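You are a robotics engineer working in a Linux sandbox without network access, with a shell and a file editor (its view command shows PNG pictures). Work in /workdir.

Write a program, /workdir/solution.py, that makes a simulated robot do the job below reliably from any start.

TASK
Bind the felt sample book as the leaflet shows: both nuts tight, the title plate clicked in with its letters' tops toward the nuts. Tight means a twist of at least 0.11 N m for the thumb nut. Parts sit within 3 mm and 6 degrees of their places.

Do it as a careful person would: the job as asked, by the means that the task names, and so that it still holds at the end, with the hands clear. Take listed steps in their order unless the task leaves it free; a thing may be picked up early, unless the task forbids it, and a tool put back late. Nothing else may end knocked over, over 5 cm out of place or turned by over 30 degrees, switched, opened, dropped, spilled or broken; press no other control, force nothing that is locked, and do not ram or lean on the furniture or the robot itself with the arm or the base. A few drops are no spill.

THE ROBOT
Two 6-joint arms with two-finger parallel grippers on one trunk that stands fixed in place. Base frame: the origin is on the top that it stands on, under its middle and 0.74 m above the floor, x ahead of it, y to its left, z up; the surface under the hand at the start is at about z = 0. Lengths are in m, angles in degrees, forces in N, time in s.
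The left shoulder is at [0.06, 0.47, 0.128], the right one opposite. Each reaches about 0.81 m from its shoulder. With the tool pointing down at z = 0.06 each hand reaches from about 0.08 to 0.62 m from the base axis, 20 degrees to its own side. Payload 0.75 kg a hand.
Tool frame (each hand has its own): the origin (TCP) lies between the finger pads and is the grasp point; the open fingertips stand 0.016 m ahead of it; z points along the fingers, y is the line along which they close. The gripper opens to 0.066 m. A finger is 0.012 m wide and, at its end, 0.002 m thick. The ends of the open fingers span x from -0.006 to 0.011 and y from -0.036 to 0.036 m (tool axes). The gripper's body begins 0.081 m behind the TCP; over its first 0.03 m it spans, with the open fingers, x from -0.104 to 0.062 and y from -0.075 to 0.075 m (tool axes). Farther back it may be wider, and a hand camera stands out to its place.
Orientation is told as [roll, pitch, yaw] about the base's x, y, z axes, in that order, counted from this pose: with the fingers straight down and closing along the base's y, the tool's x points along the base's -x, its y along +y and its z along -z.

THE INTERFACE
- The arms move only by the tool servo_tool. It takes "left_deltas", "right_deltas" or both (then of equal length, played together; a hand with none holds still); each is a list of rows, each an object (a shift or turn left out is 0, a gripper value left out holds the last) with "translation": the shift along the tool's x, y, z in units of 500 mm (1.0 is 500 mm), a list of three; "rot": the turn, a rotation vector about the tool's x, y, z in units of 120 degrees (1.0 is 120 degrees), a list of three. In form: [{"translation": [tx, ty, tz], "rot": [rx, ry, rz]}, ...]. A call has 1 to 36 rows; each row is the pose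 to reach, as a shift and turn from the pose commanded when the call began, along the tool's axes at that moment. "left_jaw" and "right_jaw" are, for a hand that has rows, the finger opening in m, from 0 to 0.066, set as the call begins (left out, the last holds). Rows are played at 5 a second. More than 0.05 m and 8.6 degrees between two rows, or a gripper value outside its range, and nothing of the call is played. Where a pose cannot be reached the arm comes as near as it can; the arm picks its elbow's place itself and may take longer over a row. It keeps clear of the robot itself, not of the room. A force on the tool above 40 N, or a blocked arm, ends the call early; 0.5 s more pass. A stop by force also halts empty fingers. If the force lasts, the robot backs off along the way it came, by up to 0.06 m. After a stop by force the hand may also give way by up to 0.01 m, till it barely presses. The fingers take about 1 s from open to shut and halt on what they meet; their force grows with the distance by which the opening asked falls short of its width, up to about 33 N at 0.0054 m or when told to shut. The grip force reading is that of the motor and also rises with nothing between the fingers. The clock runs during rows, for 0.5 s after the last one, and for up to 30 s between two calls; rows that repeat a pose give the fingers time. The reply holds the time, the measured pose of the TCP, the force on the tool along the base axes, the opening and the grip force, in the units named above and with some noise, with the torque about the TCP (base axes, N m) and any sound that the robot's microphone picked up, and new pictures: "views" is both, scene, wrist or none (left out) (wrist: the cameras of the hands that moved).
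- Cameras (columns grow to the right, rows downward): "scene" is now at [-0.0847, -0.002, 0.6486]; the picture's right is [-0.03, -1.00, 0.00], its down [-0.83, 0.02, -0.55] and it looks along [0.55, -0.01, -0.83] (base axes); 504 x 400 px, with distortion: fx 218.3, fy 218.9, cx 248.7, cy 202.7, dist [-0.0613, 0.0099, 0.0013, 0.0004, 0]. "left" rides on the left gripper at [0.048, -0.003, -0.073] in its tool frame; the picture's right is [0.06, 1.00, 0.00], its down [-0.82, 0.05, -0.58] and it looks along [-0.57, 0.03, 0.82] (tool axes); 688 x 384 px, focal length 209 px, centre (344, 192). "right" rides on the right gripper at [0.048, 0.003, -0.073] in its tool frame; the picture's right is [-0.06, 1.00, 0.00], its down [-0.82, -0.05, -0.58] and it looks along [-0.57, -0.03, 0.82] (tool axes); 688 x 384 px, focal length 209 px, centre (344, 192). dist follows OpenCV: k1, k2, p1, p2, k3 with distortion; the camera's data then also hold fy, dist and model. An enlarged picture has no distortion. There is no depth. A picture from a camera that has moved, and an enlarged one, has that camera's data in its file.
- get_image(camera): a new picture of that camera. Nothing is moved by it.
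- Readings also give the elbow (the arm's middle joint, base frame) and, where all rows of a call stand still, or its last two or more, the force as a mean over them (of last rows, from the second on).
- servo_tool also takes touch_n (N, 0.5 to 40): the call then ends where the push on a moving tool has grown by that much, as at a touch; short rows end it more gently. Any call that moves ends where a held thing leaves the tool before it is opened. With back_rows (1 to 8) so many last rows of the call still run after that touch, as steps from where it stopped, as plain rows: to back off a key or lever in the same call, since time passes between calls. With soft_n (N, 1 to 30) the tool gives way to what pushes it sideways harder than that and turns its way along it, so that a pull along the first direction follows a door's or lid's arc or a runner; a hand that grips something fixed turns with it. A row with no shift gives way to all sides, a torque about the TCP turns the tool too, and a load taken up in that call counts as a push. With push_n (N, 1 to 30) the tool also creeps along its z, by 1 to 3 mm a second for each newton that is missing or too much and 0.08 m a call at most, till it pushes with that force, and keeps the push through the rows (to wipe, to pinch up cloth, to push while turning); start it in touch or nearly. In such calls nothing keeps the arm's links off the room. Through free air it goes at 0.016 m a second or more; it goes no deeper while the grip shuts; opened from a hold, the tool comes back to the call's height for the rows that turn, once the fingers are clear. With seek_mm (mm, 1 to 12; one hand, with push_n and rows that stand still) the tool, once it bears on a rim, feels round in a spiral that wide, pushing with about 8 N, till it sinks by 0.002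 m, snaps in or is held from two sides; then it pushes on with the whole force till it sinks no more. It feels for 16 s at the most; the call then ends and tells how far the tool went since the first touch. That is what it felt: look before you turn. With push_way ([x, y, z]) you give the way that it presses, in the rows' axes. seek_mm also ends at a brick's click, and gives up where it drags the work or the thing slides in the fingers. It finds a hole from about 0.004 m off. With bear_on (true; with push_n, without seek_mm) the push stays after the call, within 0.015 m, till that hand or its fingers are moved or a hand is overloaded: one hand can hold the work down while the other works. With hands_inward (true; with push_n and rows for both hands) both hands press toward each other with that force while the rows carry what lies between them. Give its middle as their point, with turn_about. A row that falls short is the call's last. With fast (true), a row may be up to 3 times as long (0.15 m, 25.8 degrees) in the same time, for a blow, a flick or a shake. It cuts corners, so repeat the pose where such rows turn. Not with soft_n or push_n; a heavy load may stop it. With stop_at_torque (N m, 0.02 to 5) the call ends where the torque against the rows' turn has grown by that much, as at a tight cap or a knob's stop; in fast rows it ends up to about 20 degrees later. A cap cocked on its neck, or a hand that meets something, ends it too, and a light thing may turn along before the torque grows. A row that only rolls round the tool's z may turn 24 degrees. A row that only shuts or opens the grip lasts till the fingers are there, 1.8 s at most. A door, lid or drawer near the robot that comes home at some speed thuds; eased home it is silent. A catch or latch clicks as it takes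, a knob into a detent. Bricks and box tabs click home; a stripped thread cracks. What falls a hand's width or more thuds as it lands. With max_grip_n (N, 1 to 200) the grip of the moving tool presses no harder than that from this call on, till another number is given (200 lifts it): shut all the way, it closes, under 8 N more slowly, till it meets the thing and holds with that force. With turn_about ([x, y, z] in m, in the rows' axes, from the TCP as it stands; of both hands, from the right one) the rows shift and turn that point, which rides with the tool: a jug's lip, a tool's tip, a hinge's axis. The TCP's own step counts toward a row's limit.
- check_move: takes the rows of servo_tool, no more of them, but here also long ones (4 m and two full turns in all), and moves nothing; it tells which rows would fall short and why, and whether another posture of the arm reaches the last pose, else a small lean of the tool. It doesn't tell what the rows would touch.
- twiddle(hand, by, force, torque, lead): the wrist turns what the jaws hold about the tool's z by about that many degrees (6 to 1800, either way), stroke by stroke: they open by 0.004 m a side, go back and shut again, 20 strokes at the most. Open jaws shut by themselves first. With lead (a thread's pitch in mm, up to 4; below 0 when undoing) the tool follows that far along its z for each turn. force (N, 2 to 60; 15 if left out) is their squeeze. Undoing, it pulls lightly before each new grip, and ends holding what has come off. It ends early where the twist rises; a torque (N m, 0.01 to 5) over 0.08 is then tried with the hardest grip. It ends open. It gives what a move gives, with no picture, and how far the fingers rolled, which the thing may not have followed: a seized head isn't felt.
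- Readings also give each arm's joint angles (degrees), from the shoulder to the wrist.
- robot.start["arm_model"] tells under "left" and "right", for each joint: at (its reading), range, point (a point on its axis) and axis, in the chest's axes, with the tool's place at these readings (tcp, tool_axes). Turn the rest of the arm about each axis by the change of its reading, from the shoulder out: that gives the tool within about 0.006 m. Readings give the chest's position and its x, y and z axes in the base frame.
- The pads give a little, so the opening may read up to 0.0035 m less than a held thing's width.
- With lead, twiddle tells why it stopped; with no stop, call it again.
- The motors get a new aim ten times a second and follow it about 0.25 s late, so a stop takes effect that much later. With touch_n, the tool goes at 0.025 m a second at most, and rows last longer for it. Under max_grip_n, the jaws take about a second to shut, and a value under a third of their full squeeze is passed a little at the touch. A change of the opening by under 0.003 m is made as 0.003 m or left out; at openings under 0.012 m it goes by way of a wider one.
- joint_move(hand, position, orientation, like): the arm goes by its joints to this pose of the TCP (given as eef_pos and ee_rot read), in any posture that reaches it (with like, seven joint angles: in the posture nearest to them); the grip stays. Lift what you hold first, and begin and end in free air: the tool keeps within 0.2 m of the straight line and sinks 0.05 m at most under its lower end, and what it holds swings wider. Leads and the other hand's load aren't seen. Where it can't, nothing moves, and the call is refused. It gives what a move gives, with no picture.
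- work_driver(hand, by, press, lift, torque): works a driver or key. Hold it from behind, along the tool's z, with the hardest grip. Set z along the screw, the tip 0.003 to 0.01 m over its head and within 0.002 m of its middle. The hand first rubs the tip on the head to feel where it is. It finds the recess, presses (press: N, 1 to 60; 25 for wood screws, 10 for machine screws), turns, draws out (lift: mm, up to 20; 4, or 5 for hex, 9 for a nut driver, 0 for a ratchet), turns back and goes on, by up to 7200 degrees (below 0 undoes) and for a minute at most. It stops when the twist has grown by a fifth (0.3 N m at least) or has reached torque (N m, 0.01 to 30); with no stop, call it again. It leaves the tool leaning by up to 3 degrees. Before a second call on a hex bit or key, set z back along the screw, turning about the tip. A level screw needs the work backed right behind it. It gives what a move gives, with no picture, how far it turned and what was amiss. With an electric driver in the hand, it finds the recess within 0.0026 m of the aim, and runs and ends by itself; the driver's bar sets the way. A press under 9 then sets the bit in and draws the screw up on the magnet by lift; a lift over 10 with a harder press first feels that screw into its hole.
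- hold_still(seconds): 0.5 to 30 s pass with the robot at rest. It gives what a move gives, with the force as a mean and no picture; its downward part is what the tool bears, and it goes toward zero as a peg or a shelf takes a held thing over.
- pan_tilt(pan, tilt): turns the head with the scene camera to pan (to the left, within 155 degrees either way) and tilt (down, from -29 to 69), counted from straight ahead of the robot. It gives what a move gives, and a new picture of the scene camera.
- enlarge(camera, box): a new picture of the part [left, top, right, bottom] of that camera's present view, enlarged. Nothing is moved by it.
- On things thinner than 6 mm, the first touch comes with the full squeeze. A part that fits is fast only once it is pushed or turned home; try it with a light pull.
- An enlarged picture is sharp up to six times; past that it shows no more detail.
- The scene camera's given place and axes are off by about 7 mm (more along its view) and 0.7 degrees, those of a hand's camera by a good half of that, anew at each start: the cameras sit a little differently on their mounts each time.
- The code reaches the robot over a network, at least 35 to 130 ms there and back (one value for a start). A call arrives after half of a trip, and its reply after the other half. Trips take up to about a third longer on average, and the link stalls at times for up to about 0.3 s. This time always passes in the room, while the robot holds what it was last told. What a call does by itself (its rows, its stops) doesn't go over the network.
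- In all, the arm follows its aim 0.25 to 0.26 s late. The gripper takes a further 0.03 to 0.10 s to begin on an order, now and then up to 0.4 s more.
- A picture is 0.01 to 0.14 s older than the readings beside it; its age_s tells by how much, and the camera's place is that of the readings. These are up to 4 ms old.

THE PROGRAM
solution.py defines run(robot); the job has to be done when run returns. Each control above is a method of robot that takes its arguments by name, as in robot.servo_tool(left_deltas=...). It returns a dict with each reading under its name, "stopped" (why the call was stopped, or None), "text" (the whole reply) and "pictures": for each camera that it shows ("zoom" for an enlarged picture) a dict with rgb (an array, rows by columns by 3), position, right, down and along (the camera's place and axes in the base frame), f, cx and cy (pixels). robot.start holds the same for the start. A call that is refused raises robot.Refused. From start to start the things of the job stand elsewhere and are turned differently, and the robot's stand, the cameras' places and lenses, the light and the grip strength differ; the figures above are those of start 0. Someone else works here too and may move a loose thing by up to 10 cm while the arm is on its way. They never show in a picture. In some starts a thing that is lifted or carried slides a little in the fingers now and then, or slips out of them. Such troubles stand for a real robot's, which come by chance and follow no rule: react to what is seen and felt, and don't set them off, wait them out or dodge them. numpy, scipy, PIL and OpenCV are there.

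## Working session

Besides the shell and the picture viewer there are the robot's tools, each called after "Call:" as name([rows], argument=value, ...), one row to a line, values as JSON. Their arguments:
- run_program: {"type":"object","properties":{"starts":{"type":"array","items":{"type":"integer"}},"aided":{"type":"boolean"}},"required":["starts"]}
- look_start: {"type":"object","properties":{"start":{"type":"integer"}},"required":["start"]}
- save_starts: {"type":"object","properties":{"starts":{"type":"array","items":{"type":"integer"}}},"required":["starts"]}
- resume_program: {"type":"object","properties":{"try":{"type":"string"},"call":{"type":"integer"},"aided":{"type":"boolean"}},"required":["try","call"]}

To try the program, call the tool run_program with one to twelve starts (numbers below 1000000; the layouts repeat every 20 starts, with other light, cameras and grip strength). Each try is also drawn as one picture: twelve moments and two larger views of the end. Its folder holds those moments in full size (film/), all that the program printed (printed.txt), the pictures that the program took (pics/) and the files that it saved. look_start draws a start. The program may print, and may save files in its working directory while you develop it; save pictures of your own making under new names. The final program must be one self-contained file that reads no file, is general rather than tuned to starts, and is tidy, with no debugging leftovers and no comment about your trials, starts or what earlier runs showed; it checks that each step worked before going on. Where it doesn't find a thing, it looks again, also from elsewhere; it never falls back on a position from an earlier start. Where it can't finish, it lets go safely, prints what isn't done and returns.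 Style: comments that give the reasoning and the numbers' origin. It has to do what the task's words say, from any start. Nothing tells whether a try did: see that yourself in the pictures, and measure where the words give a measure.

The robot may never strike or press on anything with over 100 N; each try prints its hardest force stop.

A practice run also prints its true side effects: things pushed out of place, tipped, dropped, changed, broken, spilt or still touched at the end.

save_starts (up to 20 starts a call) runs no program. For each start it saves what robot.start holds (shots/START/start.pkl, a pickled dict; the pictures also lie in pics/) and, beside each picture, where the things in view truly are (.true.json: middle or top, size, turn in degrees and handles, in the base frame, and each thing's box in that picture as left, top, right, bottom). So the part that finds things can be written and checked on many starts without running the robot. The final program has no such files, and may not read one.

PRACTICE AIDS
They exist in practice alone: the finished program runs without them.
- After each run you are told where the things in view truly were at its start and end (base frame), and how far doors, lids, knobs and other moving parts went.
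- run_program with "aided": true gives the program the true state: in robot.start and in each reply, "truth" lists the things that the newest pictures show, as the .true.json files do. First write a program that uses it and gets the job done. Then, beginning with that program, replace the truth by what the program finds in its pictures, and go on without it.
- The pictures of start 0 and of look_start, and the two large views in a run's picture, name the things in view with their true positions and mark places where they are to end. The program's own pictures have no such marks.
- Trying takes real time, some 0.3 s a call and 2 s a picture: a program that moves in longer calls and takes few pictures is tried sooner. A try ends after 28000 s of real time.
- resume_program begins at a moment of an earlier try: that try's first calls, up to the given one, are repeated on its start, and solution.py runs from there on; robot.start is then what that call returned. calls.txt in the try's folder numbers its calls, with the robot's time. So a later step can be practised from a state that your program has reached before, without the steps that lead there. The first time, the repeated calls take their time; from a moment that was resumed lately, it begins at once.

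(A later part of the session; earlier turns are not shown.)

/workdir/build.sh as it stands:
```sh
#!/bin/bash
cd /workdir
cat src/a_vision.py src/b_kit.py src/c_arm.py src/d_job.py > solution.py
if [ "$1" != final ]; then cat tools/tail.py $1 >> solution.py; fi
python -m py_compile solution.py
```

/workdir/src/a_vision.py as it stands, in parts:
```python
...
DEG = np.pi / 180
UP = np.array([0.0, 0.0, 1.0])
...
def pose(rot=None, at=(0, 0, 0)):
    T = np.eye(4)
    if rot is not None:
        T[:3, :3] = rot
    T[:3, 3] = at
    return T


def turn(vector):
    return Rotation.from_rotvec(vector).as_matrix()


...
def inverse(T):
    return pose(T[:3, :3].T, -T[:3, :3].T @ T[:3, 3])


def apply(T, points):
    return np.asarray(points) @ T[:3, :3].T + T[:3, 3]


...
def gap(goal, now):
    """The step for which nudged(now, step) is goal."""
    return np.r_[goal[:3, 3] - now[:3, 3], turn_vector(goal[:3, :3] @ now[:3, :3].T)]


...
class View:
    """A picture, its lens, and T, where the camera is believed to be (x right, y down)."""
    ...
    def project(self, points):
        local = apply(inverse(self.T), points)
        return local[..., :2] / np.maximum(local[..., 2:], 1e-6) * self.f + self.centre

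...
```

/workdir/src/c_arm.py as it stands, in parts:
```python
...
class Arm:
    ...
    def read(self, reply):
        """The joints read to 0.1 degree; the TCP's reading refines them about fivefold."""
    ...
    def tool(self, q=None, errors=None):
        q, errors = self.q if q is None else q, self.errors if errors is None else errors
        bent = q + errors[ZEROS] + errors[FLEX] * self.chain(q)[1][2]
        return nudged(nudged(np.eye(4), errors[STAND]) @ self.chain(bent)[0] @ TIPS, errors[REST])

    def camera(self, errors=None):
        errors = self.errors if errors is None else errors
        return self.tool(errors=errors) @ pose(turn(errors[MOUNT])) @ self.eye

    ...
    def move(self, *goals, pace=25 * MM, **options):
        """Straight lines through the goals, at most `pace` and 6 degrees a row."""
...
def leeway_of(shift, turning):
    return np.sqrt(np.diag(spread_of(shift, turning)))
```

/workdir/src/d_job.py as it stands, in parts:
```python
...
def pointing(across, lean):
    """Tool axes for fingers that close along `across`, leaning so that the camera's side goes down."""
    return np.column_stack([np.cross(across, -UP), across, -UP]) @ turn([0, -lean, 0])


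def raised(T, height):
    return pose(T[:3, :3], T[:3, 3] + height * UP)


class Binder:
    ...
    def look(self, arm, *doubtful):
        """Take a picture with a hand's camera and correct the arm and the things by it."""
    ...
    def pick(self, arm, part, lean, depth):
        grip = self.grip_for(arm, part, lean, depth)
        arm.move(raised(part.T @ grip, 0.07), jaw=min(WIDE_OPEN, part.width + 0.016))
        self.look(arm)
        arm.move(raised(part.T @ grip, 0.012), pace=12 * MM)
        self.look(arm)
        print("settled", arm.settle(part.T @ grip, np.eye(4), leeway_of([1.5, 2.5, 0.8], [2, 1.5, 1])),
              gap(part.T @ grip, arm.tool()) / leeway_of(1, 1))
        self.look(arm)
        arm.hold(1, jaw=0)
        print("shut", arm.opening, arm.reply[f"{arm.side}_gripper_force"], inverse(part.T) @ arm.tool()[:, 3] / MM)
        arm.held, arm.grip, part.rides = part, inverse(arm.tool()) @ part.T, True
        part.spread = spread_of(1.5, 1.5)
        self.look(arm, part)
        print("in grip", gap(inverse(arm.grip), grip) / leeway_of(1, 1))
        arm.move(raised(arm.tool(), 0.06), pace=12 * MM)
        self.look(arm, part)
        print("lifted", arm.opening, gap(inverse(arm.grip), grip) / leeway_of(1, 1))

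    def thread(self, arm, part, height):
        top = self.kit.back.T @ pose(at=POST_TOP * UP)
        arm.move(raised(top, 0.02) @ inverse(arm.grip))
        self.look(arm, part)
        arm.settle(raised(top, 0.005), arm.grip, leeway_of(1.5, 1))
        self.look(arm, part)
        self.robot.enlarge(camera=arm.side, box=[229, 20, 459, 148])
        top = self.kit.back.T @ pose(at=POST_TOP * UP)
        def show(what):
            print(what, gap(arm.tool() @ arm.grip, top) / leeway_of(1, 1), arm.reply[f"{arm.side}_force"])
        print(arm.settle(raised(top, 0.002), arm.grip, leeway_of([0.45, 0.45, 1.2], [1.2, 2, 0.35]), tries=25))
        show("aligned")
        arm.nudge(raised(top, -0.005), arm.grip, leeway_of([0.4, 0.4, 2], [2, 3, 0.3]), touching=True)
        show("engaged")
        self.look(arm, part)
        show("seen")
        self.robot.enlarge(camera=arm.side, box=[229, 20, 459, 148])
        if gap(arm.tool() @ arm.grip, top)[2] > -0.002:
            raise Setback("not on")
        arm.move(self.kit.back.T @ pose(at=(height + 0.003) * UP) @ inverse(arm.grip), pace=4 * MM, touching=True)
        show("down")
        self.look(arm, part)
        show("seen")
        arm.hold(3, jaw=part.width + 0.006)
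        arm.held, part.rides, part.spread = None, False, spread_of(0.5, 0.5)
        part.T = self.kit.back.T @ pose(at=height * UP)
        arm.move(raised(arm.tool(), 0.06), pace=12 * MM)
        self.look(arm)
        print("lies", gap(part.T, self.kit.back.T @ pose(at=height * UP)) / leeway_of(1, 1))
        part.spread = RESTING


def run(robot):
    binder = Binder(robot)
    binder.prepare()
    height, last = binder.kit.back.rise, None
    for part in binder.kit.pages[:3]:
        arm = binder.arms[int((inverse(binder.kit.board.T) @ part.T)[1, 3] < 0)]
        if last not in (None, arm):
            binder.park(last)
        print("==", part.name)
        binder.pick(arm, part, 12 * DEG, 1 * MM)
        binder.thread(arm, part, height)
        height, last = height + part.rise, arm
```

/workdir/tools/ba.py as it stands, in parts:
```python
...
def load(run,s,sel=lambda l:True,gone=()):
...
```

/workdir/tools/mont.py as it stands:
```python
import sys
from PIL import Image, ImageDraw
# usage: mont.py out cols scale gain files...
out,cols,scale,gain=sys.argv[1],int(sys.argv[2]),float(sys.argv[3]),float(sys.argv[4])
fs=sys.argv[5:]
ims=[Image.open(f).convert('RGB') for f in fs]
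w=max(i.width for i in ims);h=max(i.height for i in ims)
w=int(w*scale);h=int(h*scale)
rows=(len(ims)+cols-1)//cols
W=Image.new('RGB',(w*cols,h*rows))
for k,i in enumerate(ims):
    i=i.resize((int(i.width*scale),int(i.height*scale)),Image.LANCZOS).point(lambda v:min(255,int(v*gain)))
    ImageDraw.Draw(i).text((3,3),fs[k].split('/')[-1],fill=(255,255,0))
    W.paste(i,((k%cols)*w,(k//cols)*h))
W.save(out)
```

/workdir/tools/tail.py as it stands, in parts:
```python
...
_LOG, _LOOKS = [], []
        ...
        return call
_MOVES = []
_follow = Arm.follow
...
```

```bash
cd /workdir; head -42 runs/010_start0/printed.txt; ls runs/010_start0/pics/*zoom.png; python tools/mont.py pics/m.png 2 0.8 1 runs/010_start0/look0{06,07,10,11,12,13,20,21}.jpg
```

```text
board [ 0.37 -0.02  0.  ] [ 0.   0.  -1.5] 0.59230584
fingers 0.7974683544303798 [ 47.24  -5.82 -91.6 ]
fingers 0.9125 [ 44.97   0.73 -83.43]
  look 0 call 8 left blur 42.0 met 0.97 of 511 back cover:22/27
  look 1 call 10 left blur 4.1 met 0.98 of 543 back cover:41/47
  look 2 call 13 right blur 41.6 met 0.93 of 486 back cover:23/27
  look 3 call 15 right blur 4.8 met 0.95 of 547 back cover:33/37
== green leaf
  look 4 call 18 left blur 3.5 met 0.97 of 579 back cover:26/31
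  look 5 call 20 left blur 2.0 met 0.96 of 536 back cover:29/31
settled True [-0.67  0.71 -0.34 -0.25 -0.07  0.16]
  look 6 call 23 left blur 1.1 met 0.96 of 529 back cover:26/29
shut 0.0508 33.3 [ -18.66   -2.15   -0.24 1000.  ]
  look 7 call 25 left blur 0.7 met 0.95 of 507 back cover:26/29 green leaf:208/213
in grip [ 0.    0.2   0.06  0.71 -0.07 -0.29]
  look 8 call 27 left blur 1.9 met 0.96 of 589 back cover:22/24 green leaf:203/212
lifted 0.0508 [ 0.05  0.08 -0.15  0.48 -0.63 -0.34]
  look 9 call 29 left blur 3.6 met 0.91 of 428 back cover:0/0 green leaf:169/202
  look 10 call 35 left blur 1.2 met 0.91 of 447 back cover:3/3 green leaf:174/205
True
aligned [ 0.21  0.02  1.3   0.4  -0.23 -0.05] [-0.4, -0.6, -1.3]
engaged [-0.39  1.02 -4.35  0.85  0.09  0.09] [2.5, -5.2, 0.0]
  look 11 call 49 left blur 0.9 met 0.91 of 440 back cover:5/5 green leaf:167/198
seen [-0.27  1.13 -4.45  0.83  0.11  0.07] [2.5, -5.2, 0.0]
down [ -0.21   0.63 -35.04  -0.11  -0.05   0.01] [4.3, -4.8, 1.4]
  look 12 call 52 left blur 1.5 met 0.96 of 538 back cover:97/103 green leaf:188/194
seen [ -0.52   0.83 -34.81  -0.8   -0.47  -0.04] [4.3, -4.8, 1.4]
  look 13 call 55 left blur 1.7 met 0.96 of 493 back cover:77/82
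lies [0.14 0.26 0.46 0.05 0.39 0.14]
== spacer 1
  look 14 call 57 left blur 3.6 met 0.76 of 478 back cover:7/7
  look 15 call 59 left blur 2.1 met 0.69 of 394 back cover:8/8
settled True [-0.21 -0.01  0.61 -0.85 -1.35  0.45]
  look 16 call 61 left blur 1.0 met 0.72 of 380 back cover:7/7
shut 0.0148 32.9 [   0.39   -2.31   -0.87 1000.  ]
  look 17 call 63 left blur 0.5 met 0.73 of 332 back cover:6/6 spacer 1:57/81
in grip [-0.3  -0.09 -1.48 -0.25  1.58 -0.46]
  look 18 call 65 left blur 2.0 met 0.78 of 437 back cover:6/6 spacer 1:85/100
lifted 0.0148 [-0.07  0.78  0.08  0.87  1.27 -0.28]
  look 19 call 67 left blur 2.9 met 0.96 of 355 back cover:31/31 spacer 1:87/93
  look 20 call 70 left blur 1.2 met 0.95 of 383 back cover:32/33 spacer 1:80/89
True
runs/010_start0/pics/004_zoom.png
runs/010_start0/pics/007_zoom.png
runs/010_start0/pics/044_zoom.png
runs/010_start0/pics/060_zoom.png
runs/010_start0/pics/085_zoom.png
runs/010_start0/pics/091_zoom.png
runs/010_start0/pics/116_zoom.png
runs/010_start0/pics/127_zoom.png
```

View /workdir/pics/m.png

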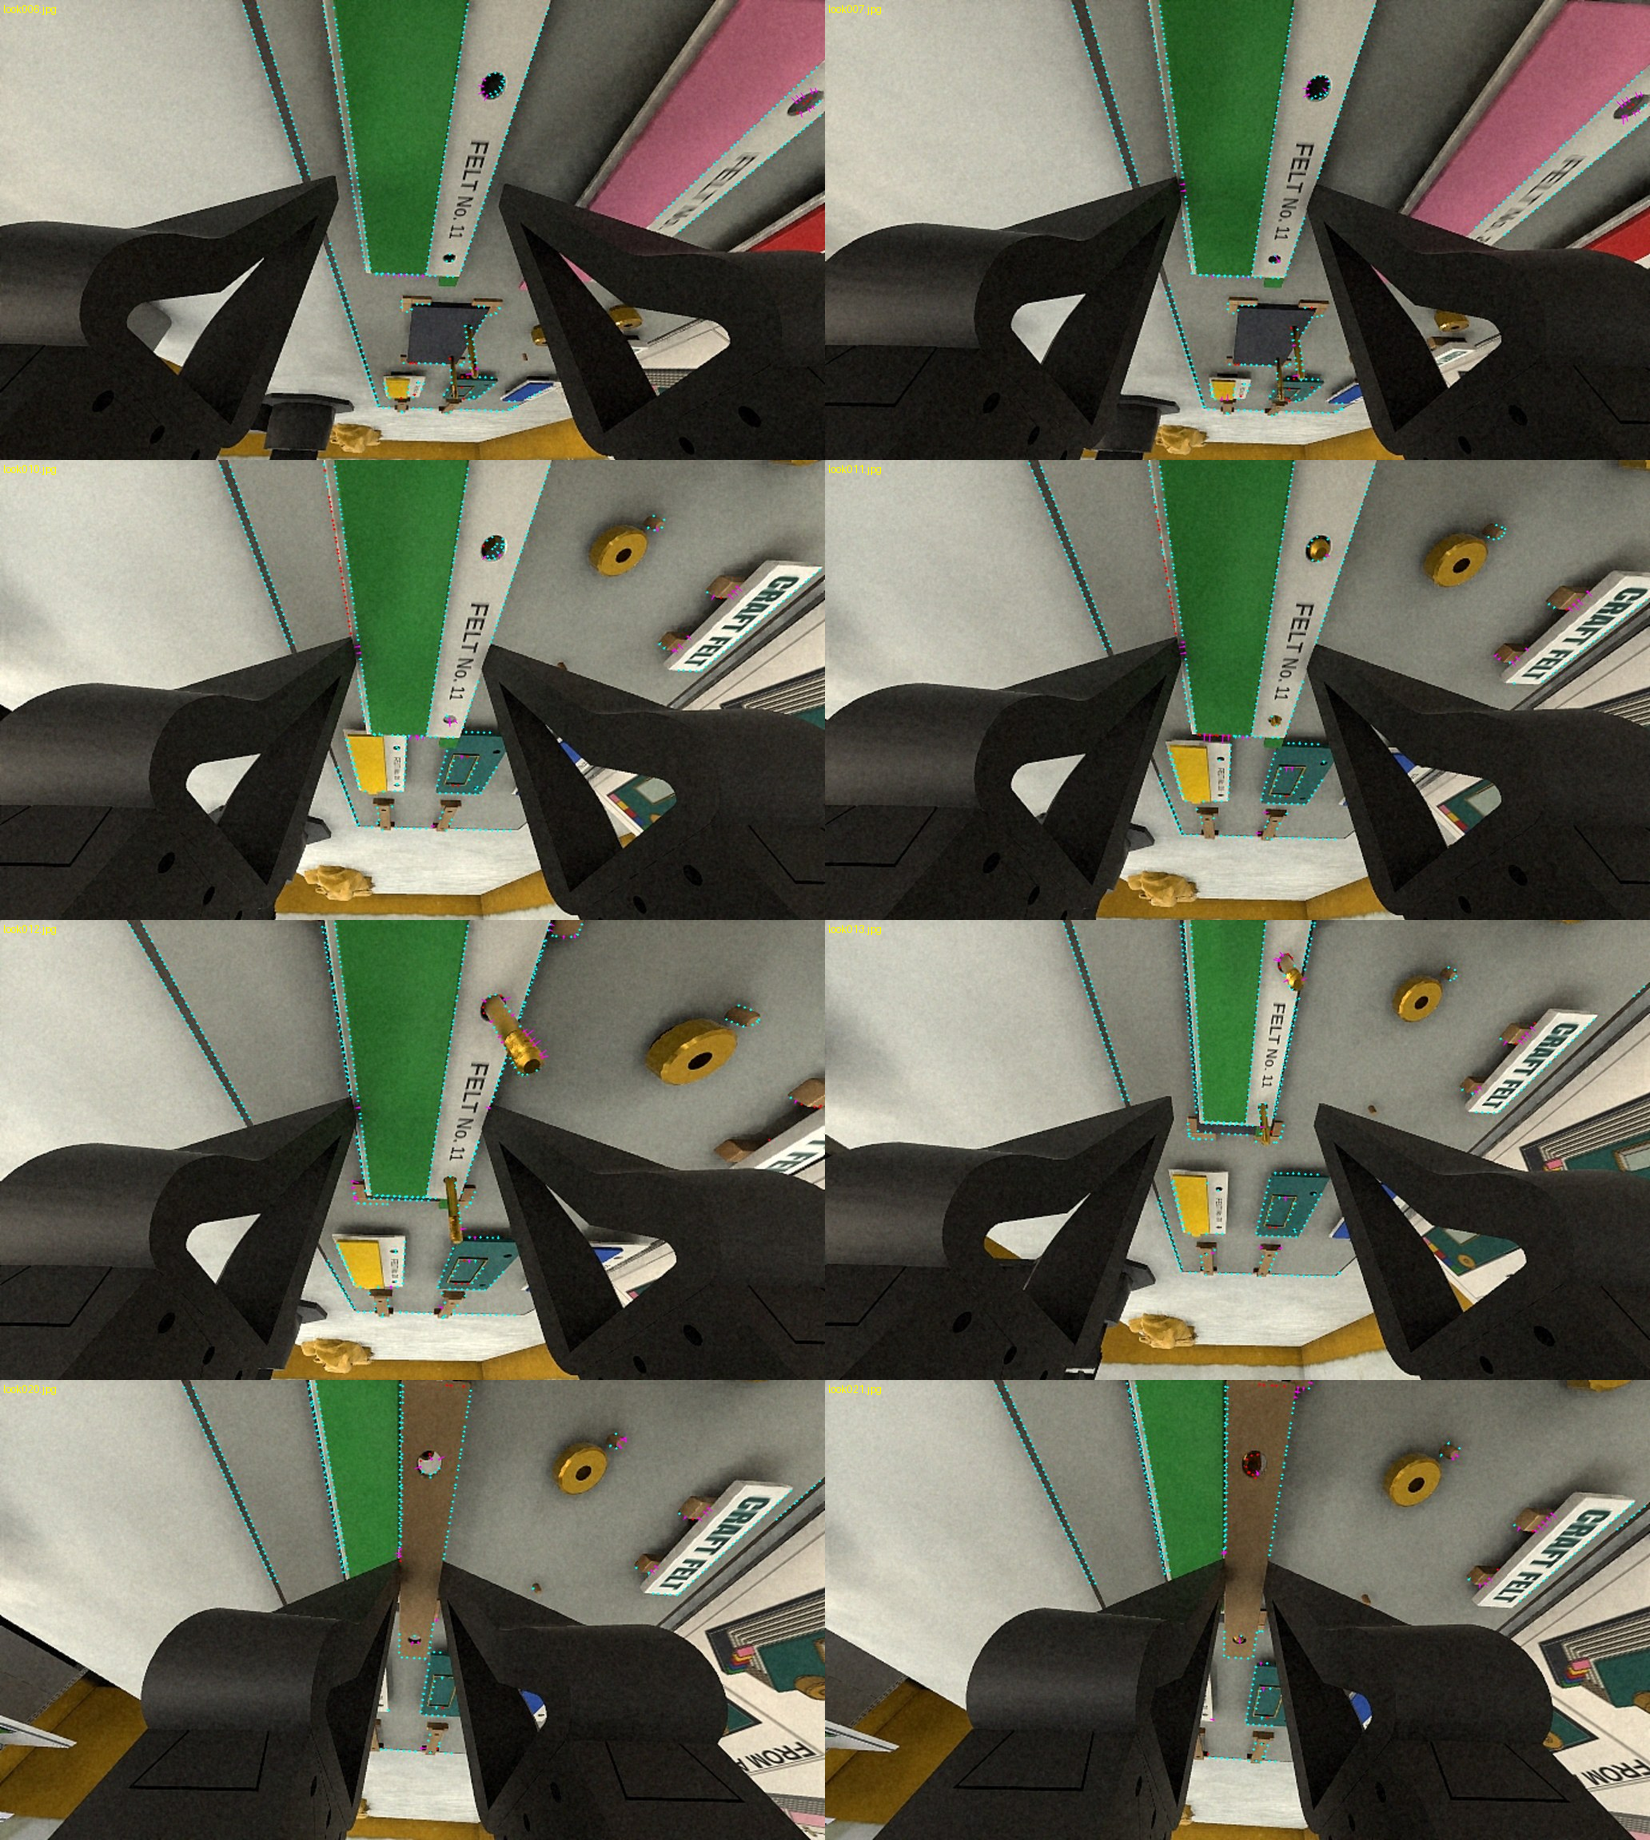

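```bash
cd /workdir; python tools/mont.py pics/m.png 2 0.9 1.7 runs/010_start0/pics/{044,060,085,091}_zoom.png; python - <<'E'
s=open('src/d_job.py').read()
s=s.replace("        self.robot.enlarge(camera=arm.side, box=[229, 20, 459, 148])\n","")
s=s.replace("binder.kit.pages[:3]","binder.kit.pages")
s=s.replace("""              gap(part.T @ grip, arm.tool()) / leeway_of(1, 1))
        self.look(arm)
""","""              gap(part.T @ grip, arm.tool()) / leeway_of(1, 1))
""")
s=s.replace("""        self.look(arm, part)
        print("in grip", gap(inverse(arm.grip), grip) / leeway_of(1, 1))
""","")
s=s.replace("""        show("down")
        self.look(arm, part)
        show("seen")
""","""        show("down")
""")
s+="        binder.checkpoint(part.name)\n"
open('src/d_job.py','w').write(s)
s=open('tools/tail.py').read()
s=s.replace("_MOVES = []","""def _checkpoint(self, name):
    state = dict(self.__dict__); robot = state.pop("robot")
    for a in self.arms: a.robot = None; a.reply = {k: v for k, v in a.reply.items() if k != "pictures"}
    class P(_pickle.Pickler):
        def persistent_id(s, o): return o.__name__ if isinstance(o, type) and o.__name__ in ("Arm", "Kit", "Part", "Thing", "Solid", "View") else None
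    P(open(f"state{len(_LOG):04d}.pkl", "wb")).dump(state)
    for a in self.arms: a.robot = robot
    print("CHECKPOINT", len(_LOG), name)
Binder.checkpoint = _checkpoint
def _restore(robot, path):
    class U(_pickle.Unpickler):
        def persistent_load(s, n): return globals()[n]
    b = Binder.__new__(Binder); b.__dict__.update(U(open(path, "rb")).load()); b.robot = robot
    for a in b.arms: a.robot = robot
    _LOG.extend([None] * int(path[-8:-4]))
    return b
_MOVES = []""")
open('tools/tail.py','w').write(s)
E
./build.sh
```

```text
(no output)
```

View /workdir/pics/m.png

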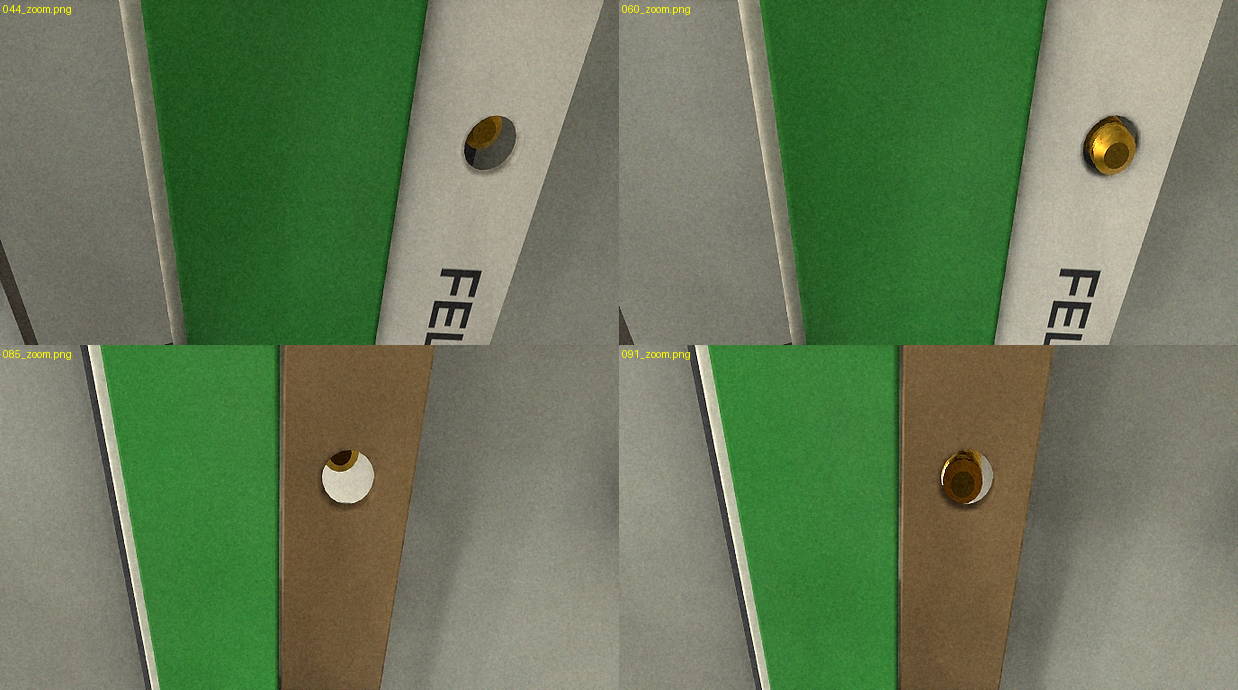

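Call:
run_program(starts=[0])

```text
start 0: the program ran to its end; ended at 298 s after 228 calls; force stops 0; side effects: felt strip is still touched; picture: runs/011_start0/film.png
truly, at the start (base frame, m): green sample leaf middle [0.275, 0.164, 0.022], turned -90.0 degrees; spacer strip middle [0.275, 0.325, 0.022], turned -90.0 degrees; blue sample leaf middle [0.455, -0.186, 0.022], turned -90.0 degrees; spacer strip middle [0.365, 0.325, 0.022], turned -90.0 degrees; red sample leaf middle [0.455, 0.164, 0.022], turned -90.0 degrees; spacer strip middle [0.455, 0.325, 0.022], turned -90.0 degrees; yellow sample leaf middle [0.275, -0.186, 0.022], turned -90.0 degrees; spacer strip middle [0.275, -0.345, 0.022], turned -90.0 degrees; pink sample leaf middle [0.365, 0.164, 0.022], turned -90.0 degrees; spacer strip middle [0.365, -0.345, 0.022], turned -90.0 degrees; front cover middle [0.365, -0.181, 0.023], turned -90.0 degrees; thumb nut middle [0.43, 0.059, 0.019], turned 75.0 degrees; thumb nut middle [0.388, 0.02, 0.019], turned -176.0 degrees; title plate middle [0.465, -0.01, 0.023], turned -90.0 degrees; back cover middle [0.305, -0.01, 0.033], turned -90.0 degrees; sample book kit board middle [0.365, -0.01, 0.01], turned -90.0 degrees
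truly, at the end (base frame, m): green sample leaf middle [0.305, -0.012, 0.019], turned -90.0 degrees; blue sample leaf middle [0.305, -0.013, 0.024], turned -90.0 degrees; spacer strip middle [0.365, 0.325, 0.022], turned -90.0 degrees; red sample leaf middle [0.306, -0.011, 0.029], turned -90.0 degrees; spacer strip middle [0.324, -0.01, 0.03], turned -90.0 degrees; yellow sample leaf middle [0.306, -0.011, 0.034], turned -90.0 degrees; pink sample leaf middle [0.365, 0.164, 0.022], turned -90.0 degrees; spacer strip middle [0.324, -0.007, 0.056], turned -90.0 degrees; front cover middle [0.365, -0.181, 0.023], turned -90.0 degrees; thumb nut middle [0.43, 0.059, 0.019], turned 75.0 degrees; thumb nut middle [0.388, 0.02, 0.019], turned -176.0 degrees; title plate middle [0.465, -0.01, 0.023], turned -90.0 degrees; back cover middle [0.306, -0.01, 0.033], turned -90.0 degrees; sample book kit board middle [0.365, -0.01, 0.01], turned -90.0 degrees; leaflet middle [0.625, -0.039, 0.133], turned -90.0 degrees
.95 of 357 back cover:2/2 spacer 3:76/85
seen [ 0.51  0.02 -3.77  1.41 -0.13  0.06] [-2.1, 2.5, -1.3]
down [ 1.67 -1.61 -9.97 -0.98 -0.61 -0.05] [-3.7, 7.0, 9.4]
  look 45 call 188 left blur 1.4 met 0.79 of 391 back cover:2/12
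lies [ 0.35  0.05 -0.02 -0.01  0.01 -0.26]
CHECKPOINT 188 spacer 3
== yellow leaf
  look 46 call 191 right blur 2.6 met 0.93 of 545 back cover:9/14
  look 47 call 193 right blur 1.9 met 0.88 of 621 back cover:12/18
settled True [-0.25  1.99  0.67  0.48 -0.42  0.09]
shut 0.0508 32.8 [ -18.02    0.77   -0.93 1000.  ]
  look 48 call 198 right blur 1.7 met 0.92 of 433 back cover:4/9 yellow leaf:176/192
lifted 0.0508 [-0.07 -1.59 -0.73 -0.46  1.27 -0.07]
  look 49 call 200 right blur 2.6 met 0.90 of 432 back cover:0/0 yellow leaf:201/233
  look 50 call 202 right blur 1.3 met 0.92 of 423 back cover:1/4 yellow leaf:206/231
True
aligned [ 0.36  0.14  2.5   0.14 -0.01 -0.06] [-1.5, -0.3, -0.2]
engaged [ 0.24 -0.78 -6.81 -0.57  0.54  0.07] [0.4, 1.2, -1.5]
  look 51 call 208 right blur 0.9 met 0.90 of 419 back cover:2/8 yellow leaf:197/224
seen [ 0.54 -0.72 -7.   -0.56  0.47  0.1 ] [0.4, 1.2, -1.5]
down [  1.3   -0.03 -19.51  -0.04  -0.05   0.07] [-0.7, -2.4, -2.5]
  look 52 call 212 right blur 1.6 met 0.98 of 404 back cover:4/9
lies [ 1.25 -0.41 -0.42 -0.06 -0.38 -0.06]
CHECKPOINT 212 yellow leaf
== spacer 4
  look 53 call 214 right blur 2.7 met 0.87 of 396 back cover:11/11
  look 54 call 216 right blur 1.9 met 0.82 of 421 back cover:12/12
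settled True [-0.16 -0.11  0.76 -0.23 -1.09 -0.34]
shut 0.0148 33.3 [   1.13    2.96   -1.2  1000.  ]
  look 55 call 220 right blur 1.7 met 0.95 of 360 back cover:7/7 spacer 4:94/106
lifted 0.0148 [-0.11 -0.71 -0.52 -0.04  0.96  0.23]
  look 56 call 222 right blur 2.6 met 0.95 of 325 back cover:0/0 spacer 4:88/102
  look 57 call 225 right blur 1.4 met 0.94 of 326 back cover:0/2 spacer 4:85/95
True
aligned [-0.05 -0.41  3.16  0.6  -1.13  0.1 ] [-1.1, -2.3, -0.3]
engaged [ 1.46  1.86  1.07  0.97 -1.4  -0.07] [-3.1, -5.5, 2.2]
  look 58 call 228 right blur 0.9 met 0.95 of 354 back cover:0/1 spacer 4:84/92
seen [ 1.51  3.01 -0.27  0.16 -0.96  0.13] [-3.1, -5.5, 2.2]
Traceback (most recent call last):
  File "solution.py", line 902, in run
    _run(_Logged(robot))
    ~~~~^^^^^^^^^^^^^^^^
  File "solution.py", line 839, in run
    binder.thread(arm, part, height)
    ~~~~~~~~~~~~~^^^^^^^^^^^^^^^^^^^
  File "solution.py", line 817, in thread
    raise Setback("not on")
<run_path>.Setback: not on

real 193 cpu 20
```

```bash
cd /workdir; grep -v "^  look" runs/011_start0/printed.txt | sed -n '4,90p' | grep -v "^True\|^settled\|CHECK"; python tools/mont.py pics/m.png 2 0.7 1 runs/011_start0/look0{44,45,57,58}.jpg
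```

```text
== green leaf
shut 0.0508 33.3 [ -17.45   -1.62   -0.14 1000.  ]
lifted 0.0508 [ 0.06  0.47  0.04  0.41 -0.78 -0.04]
False
aligned [-0.09 -0.82  2.27  1.2   0.71 -0.1 ] [-1.9, 3.7, -1.5]
engaged [-0.27  0.52 -7.31  2.07  1.11 -0.08] [1.1, -2.2, -0.3]
seen [-0.59  0.31 -7.37  1.92  1.19 -0.08] [1.1, -2.2, -0.3]
down [ -0.2    0.63 -34.71   0.33   0.19  -0.22] [-0.6, 0.4, 1.5]
lies [-0.08 -0.14  0.5   0.07  0.32 -0.19]
== spacer 1
shut 0.0148 33.7 [   0.02   -4.07   -0.74 1000.  ]
lifted 0.0148 [-0.07 -0.72  0.05  0.6   1.28 -0.28]
aligned [-0.36  0.27  1.59 -0.12 -0.55  0.01] [0.2, -2.2, -0.5]
engaged [-0.17  0.51 -5.53  0.23 -0.28  0.12] [-3.0, 5.2, -2.0]
seen [-0.11  0.34 -6.14  0.19 -0.16 -0.13] [-3.0, 5.2, -2.0]
down [ -0.89   0.07 -32.46   0.07   0.08   0.29] [2.5, -3.8, 2.4]
lies [-0.08 -0.08  0.31  0.16 -0.07  0.11]
== blue leaf
shut 0.0508 32.7 [ -18.89    0.87    0.35 1000.  ]
lifted 0.0508 [ 0.05 -1.04  0.82  0.7  -1.11  0.39]
aligned [ 0.33  0.31  2.81 -0.33 -0.04  0.  ] [-1.0, -2.6, -1.6]
engaged [-0.63 -0.37 -4.97 -1.01  0.47  0.06] [-1.6, -1.6, -1.7]
seen [-0.63 -0.4  -5.27 -0.97  0.38  0.05] [-1.6, -1.6, -1.7]
down [  0.1   -1.11 -31.27  -0.17   0.14   0.09] [0.8, 2.7, 0.3]
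lies [-0.13 -0.46 -0.16 -0.82 -0.37 -0.15]
== spacer 2
shut 0.0148 32.4 [   1.02    2.57   -0.87 1000.  ]
lifted 0.0148 [-0.09 -0.83  0.32 -0.02  0.6   0.04]
aligned [-0.17 -0.13  2.95 -1.19 -0.14 -0.05] [-0.2, 0.0, 0.2]
engaged [-0.47 -0.05 -6.51 -1.83  0.27 -0.05] [-0.3, 0.2, -0.3]
seen [-0.35 -1.32 -5.65 -1.55  0.25 -0.11] [-0.3, 0.2, -0.3]
down [  0.41  -0.4  -26.58  -0.29   0.27   0.03] [2.6, 3.0, 1.7]
lies [ 0.28  0.04  0.1  -0.03  0.   -0.16]
== red leaf
shut 0.0508 33.2 [ -17.77   -2.1    -0.1  1000.  ]
lifted 0.0508 [ 0.05  0.28  0.3   0.1  -0.43 -0.05]
aligned [ 0.43  0.41  2.12 -0.76  0.   -0.05] [0.5, -1.1, -0.6]
engaged [-0.06  0.63 -6.21 -0.25  0.52  0.24] [-0.7, 2.3, -1.4]
seen [-0.21  0.52 -6.3  -0.15  0.38  0.2 ] [-0.7, 2.3, -1.4]
down [  1.06   0.52 -25.89   0.24   0.16   0.15] [0.9, -1.7, -0.4]
lies [ 0.76  0.57 -0.39  0.17 -0.04  0.09]
== spacer 3
shut 0.0148 33.6 [   0.36   -0.89    0.08 1000.  ]
lifted 0.0148 [0.02 1.54 1.08 2.23 0.38 0.32]
aligned [ 0.09  0.27  2.18  0.36 -0.42 -0.04] [-0.2, -0.6, 0.0]
engaged [ 0.5   0.03 -4.43  0.73 -0.31 -0.01] [-2.1, 2.5, -1.3]
seen [ 0.51  0.02 -3.77  1.41 -0.13  0.06] [-2.1, 2.5, -1.3]
down [ 1.67 -1.61 -9.97 -0.98 -0.61 -0.05] [-3.7, 7.0, 9.4]
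lies [ 0.35  0.05 -0.02 -0.01  0.01 -0.26]
== yellow leaf
shut 0.0508 32.8 [ -18.02    0.77   -0.93 1000.  ]
lifted 0.0508 [-0.07 -1.59 -0.73 -0.46  1.27 -0.07]
aligned [ 0.36  0.14  2.5   0.14 -0.01 -0.06] [-1.5, -0.3, -0.2]
engaged [ 0.24 -0.78 -6.81 -0.57  0.54  0.07] [0.4, 1.2, -1.5]
seen [ 0.54 -0.72 -7.   -0.56  0.47  0.1 ] [0.4, 1.2, -1.5]
down [  1.3   -0.03 -19.51  -0.04  -0.05   0.07] [-0.7, -2.4, -2.5]
lies [ 1.25 -0.41 -0.42 -0.06 -0.38 -0.06]
== spacer 4
shut 0.0148 33.3 [   1.13    2.96   -1.2  1000.  ]
lifted 0.0148 [-0.11 -0.71 -0.52 -0.04  0.96  0.23]
aligned [-0.05 -0.41  3.16  0.6  -1.13  0.1 ] [-1.1, -2.3, -0.3]
engaged [ 1.46  1.86  1.07  0.97 -1.4  -0.07] [-3.1, -5.5, 2.2]
seen [ 1.51  3.01 -0.27  0.16 -0.96  0.13] [-3.1, -5.5, 2.2]
Traceback (most recent call last):
  File "solution.py", line 902, in run
```

View /workdir/pics/m.png

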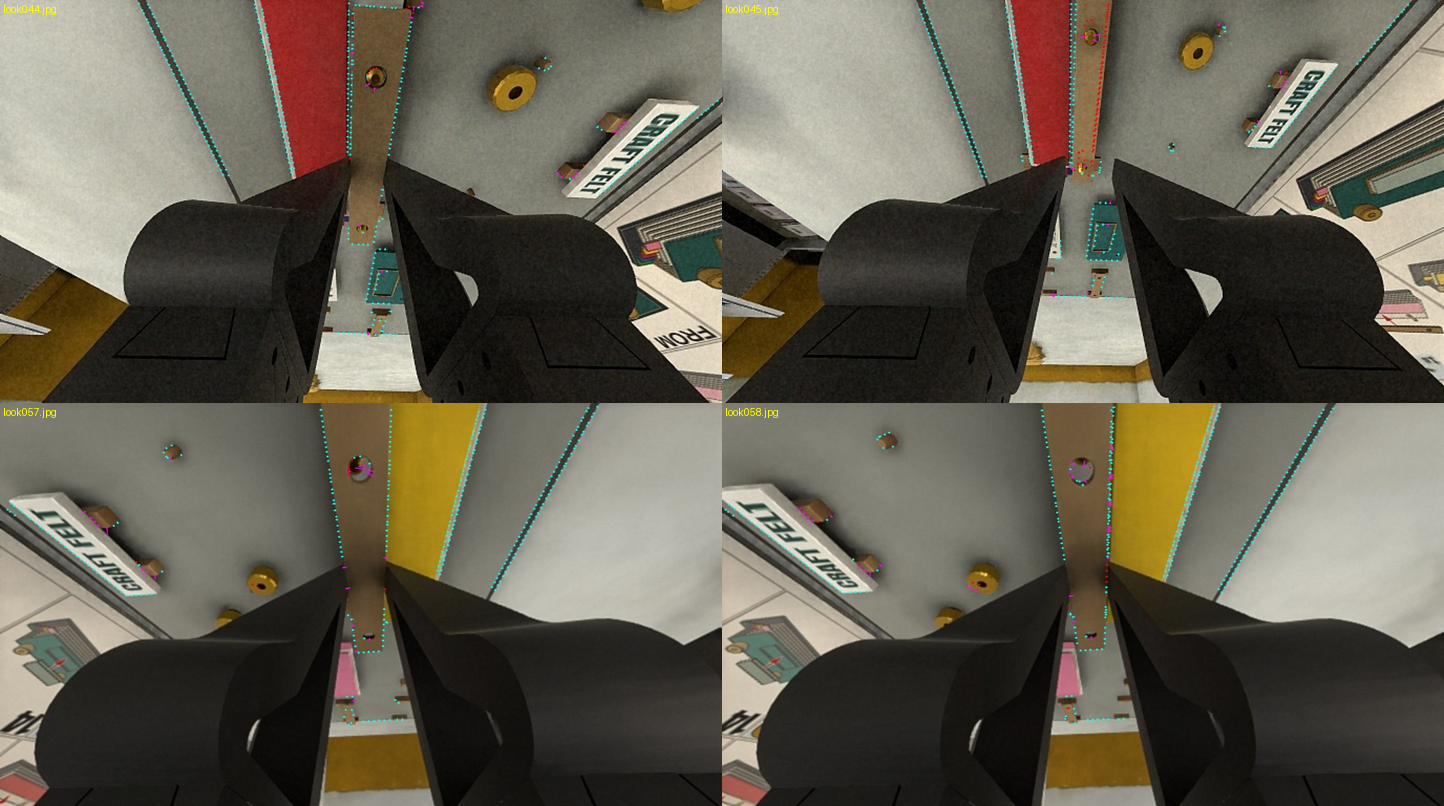

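```bash
cd /workdir; ls runs/011_start0/*.pkl; cat > /tmp/x1.py <<'E'
def zoom_on(b, arm, point, half=57):
    v = View({"rgb": np.zeros((384,688,3)), "f":208.6, "cx":344, "cy":192}, arm.camera())
    u = v.project(point); h = half*384/688
    u = np.clip(u, [half,h], [688-half,384-h])
    return b.robot.enlarge(camera=arm.side, box=[int(u[0]-half), int(u[1]-h), int(u[0]+half), int(u[1]+h)])
def _run(robot):
    print(robot.start.keys())
    b = _restore(robot, "/workdir/runs/011_start0/state0188.pkl")
    L, R = b.arms
    k = b.kit
    post = apply(k.back.T, [0, .04, .036])
    L.move(raised(L.tool(), 0.02), jaw=0.066)
    for lean, yaw, at in ((40, 0, (0.02, 0.03, 0.02)), (35, -50, (-0.02, 0.03, 0.03))):
        L.move(pose(turn(UP*yaw*DEG) @ pointing(np.array([1.,0,0]), lean*DEG), post + np.array(at)+[0,0,0.02]))
        b.look(L, k.pages[5]); zoom_on(b, L, post)
        print(gap(k.pages[5].T, k.back.T)/leeway_of(1,1))
    nut = k.board.T[:3,3] + [0.065, 0.069, 0.018]
    for lean, at in ((0, (0, -0.02, 0.025)), (30, (0, 0.0, 0.03)), (55, (0, 0.03, 0.03))):
        L.move(pose(pointing(np.array([1.,0,0]), lean*DEG), nut + np.array(at)+[0,0,0.03]), pose(pointing(np.array([1.,0,0]), lean*DEG), nut + np.array(at)))
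        b.look(L); zoom_on(b, L, nut)
E
./build.sh /tmp/x1.py; tail -5 runs/011_start0/calls.txt; grep -n "^18[6-9]\|^ *18[6-9]" runs/011_start0/calls.txt
```

```text
runs/011_start0/log.pkl
runs/011_start0/state0061.pkl
runs/011_start0/state0088.pkl
runs/011_start0/state0110.pkl
runs/011_start0/state0133.pkl
runs/011_start0/state0158.pkl
runs/011_start0/state0188.pkl
runs/011_start0/state0212.pkl
224 295.5 s servo_tool
225 295.5 s get_image
226 297.2 s servo_tool
227 298.3 s servo_tool
228 298.4 s get_image
186:186 244.1 s servo_tool
187:187 246.3 s servo_tool
188:188 246.3 s get_image
189:189 249.7 s servo_tool
```

Call:
resume_program(try="011_start0", call=188)

```text
start 0: the program ran to its end; ended at 263 s after 16 calls; force stops 0; side effects: none; picture: runs/012_start0/film.png
truly, at the start (base frame, m): green sample leaf middle [0.275, 0.164, 0.022], turned -90.0 degrees; spacer strip middle [0.275, 0.325, 0.022], turned -90.0 degrees; blue sample leaf middle [0.455, -0.186, 0.022], turned -90.0 degrees; spacer strip middle [0.365, 0.325, 0.022], turned -90.0 degrees; red sample leaf middle [0.455, 0.164, 0.022], turned -90.0 degrees; spacer strip middle [0.455, 0.325, 0.022], turned -90.0 degrees; yellow sample leaf middle [0.275, -0.186, 0.022], turned -90.0 degrees; spacer strip middle [0.275, -0.345, 0.022], turned -90.0 degrees; pink sample leaf middle [0.365, 0.164, 0.022], turned -90.0 degrees; spacer strip middle [0.365, -0.345, 0.022], turned -90.0 degrees; front cover middle [0.365, -0.181, 0.023], turned -90.0 degrees; thumb nut middle [0.43, 0.059, 0.019], turned 75.0 degrees; thumb nut middle [0.388, 0.02, 0.019], turned -176.0 degrees; title plate middle [0.465, -0.01, 0.023], turned -90.0 degrees; back cover middle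 [0.305, -0.01, 0.033], turned -90.0 degrees; sample book kit board middle [0.365, -0.01, 0.01], turned -90.0 degrees
truly, at the end (base frame, m): green sample leaf middle [0.304, -0.012, 0.019], turned -90.0 degrees; spacer strip middle [0.322, -0.01, 0.02], turned -90.0 degrees; blue sample leaf middle [0.304, -0.013, 0.024], turned -90.0 degrees; spacer strip middle [0.365, 0.325, 0.022], turned -90.0 degrees; red sample leaf middle [0.306, -0.012, 0.029], turned -90.0 degrees; spacer strip middle [0.324, -0.012, 0.045], turned -90.0 degrees; yellow sample leaf middle [0.275, -0.186, 0.022], turned -90.0 degrees; spacer strip middle [0.322, -0.011, 0.025], turned -90.0 degrees; pink sample leaf middle [0.365, 0.164, 0.022], turned -90.0 degrees; spacer strip middle [0.365, -0.345, 0.022], turned -90.0 degrees; front cover middle [0.365, -0.181, 0.023], turned -90.0 degrees; thumb nut middle [0.43, 0.059, 0.019], turned 75.0 degrees; thumb nut middle [0.388, 0.02, 0.019], turned -176.0 degrees; title plate middle [0.465, -0.01, 0.023], turned -90.0 degrees; sample book kit board middle [0.365, -0.01, 0.01], turned -90.0 degrees; back cover middle [0.305, -0.011, 0.033], turned -90.0 degrees
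dict_keys(['stopped', 'text', 'clock', 'left_eef_pos', 'left_ee_rot', 'left_force', 'left_torque', 'left_opening', 'left_gripper_force', 'left_joint angles', 'left_elbow', 'right_eef_pos', 'right_ee_rot', 'right_force', 'right_torque', 'right_opening', 'right_gripper_force', 'right_joint angles', 'right_elbow', 'chest position', 'chest axes', 'head pan, tilt', 'taken', 'pictures', 'arm_model'])
  look 0 call 191 left blur 2.7 met 0.82 of 354 back cover:6/26
[-0.36  0.04 17.24  0.    0.01 -0.21]
  look 1 call 194 left blur 2.6 met 0.67 of 483 back cover:31/49
[-0.45  0.59 17.2  -0.03  0.   -0.18]
  look 2 call 197 left blur 2.6 met 0.82 of 353 back cover:16/27
  look 3 call 200 left blur 2.5 met 0.84 of 354 back cover:19/21
  look 4 call 203 left blur 2.7 met 0.75 of 339 back cover:19/23
real 12 cpu 3
```

```bash
cd /workdir; python tools/mont.py pics/m.png 2 1 1.7 runs/012_start0/pics/*zoom.png runs/012_start0/look002.jpg; python - <<'E'
import pickle
E
```

```text
(no output)
```

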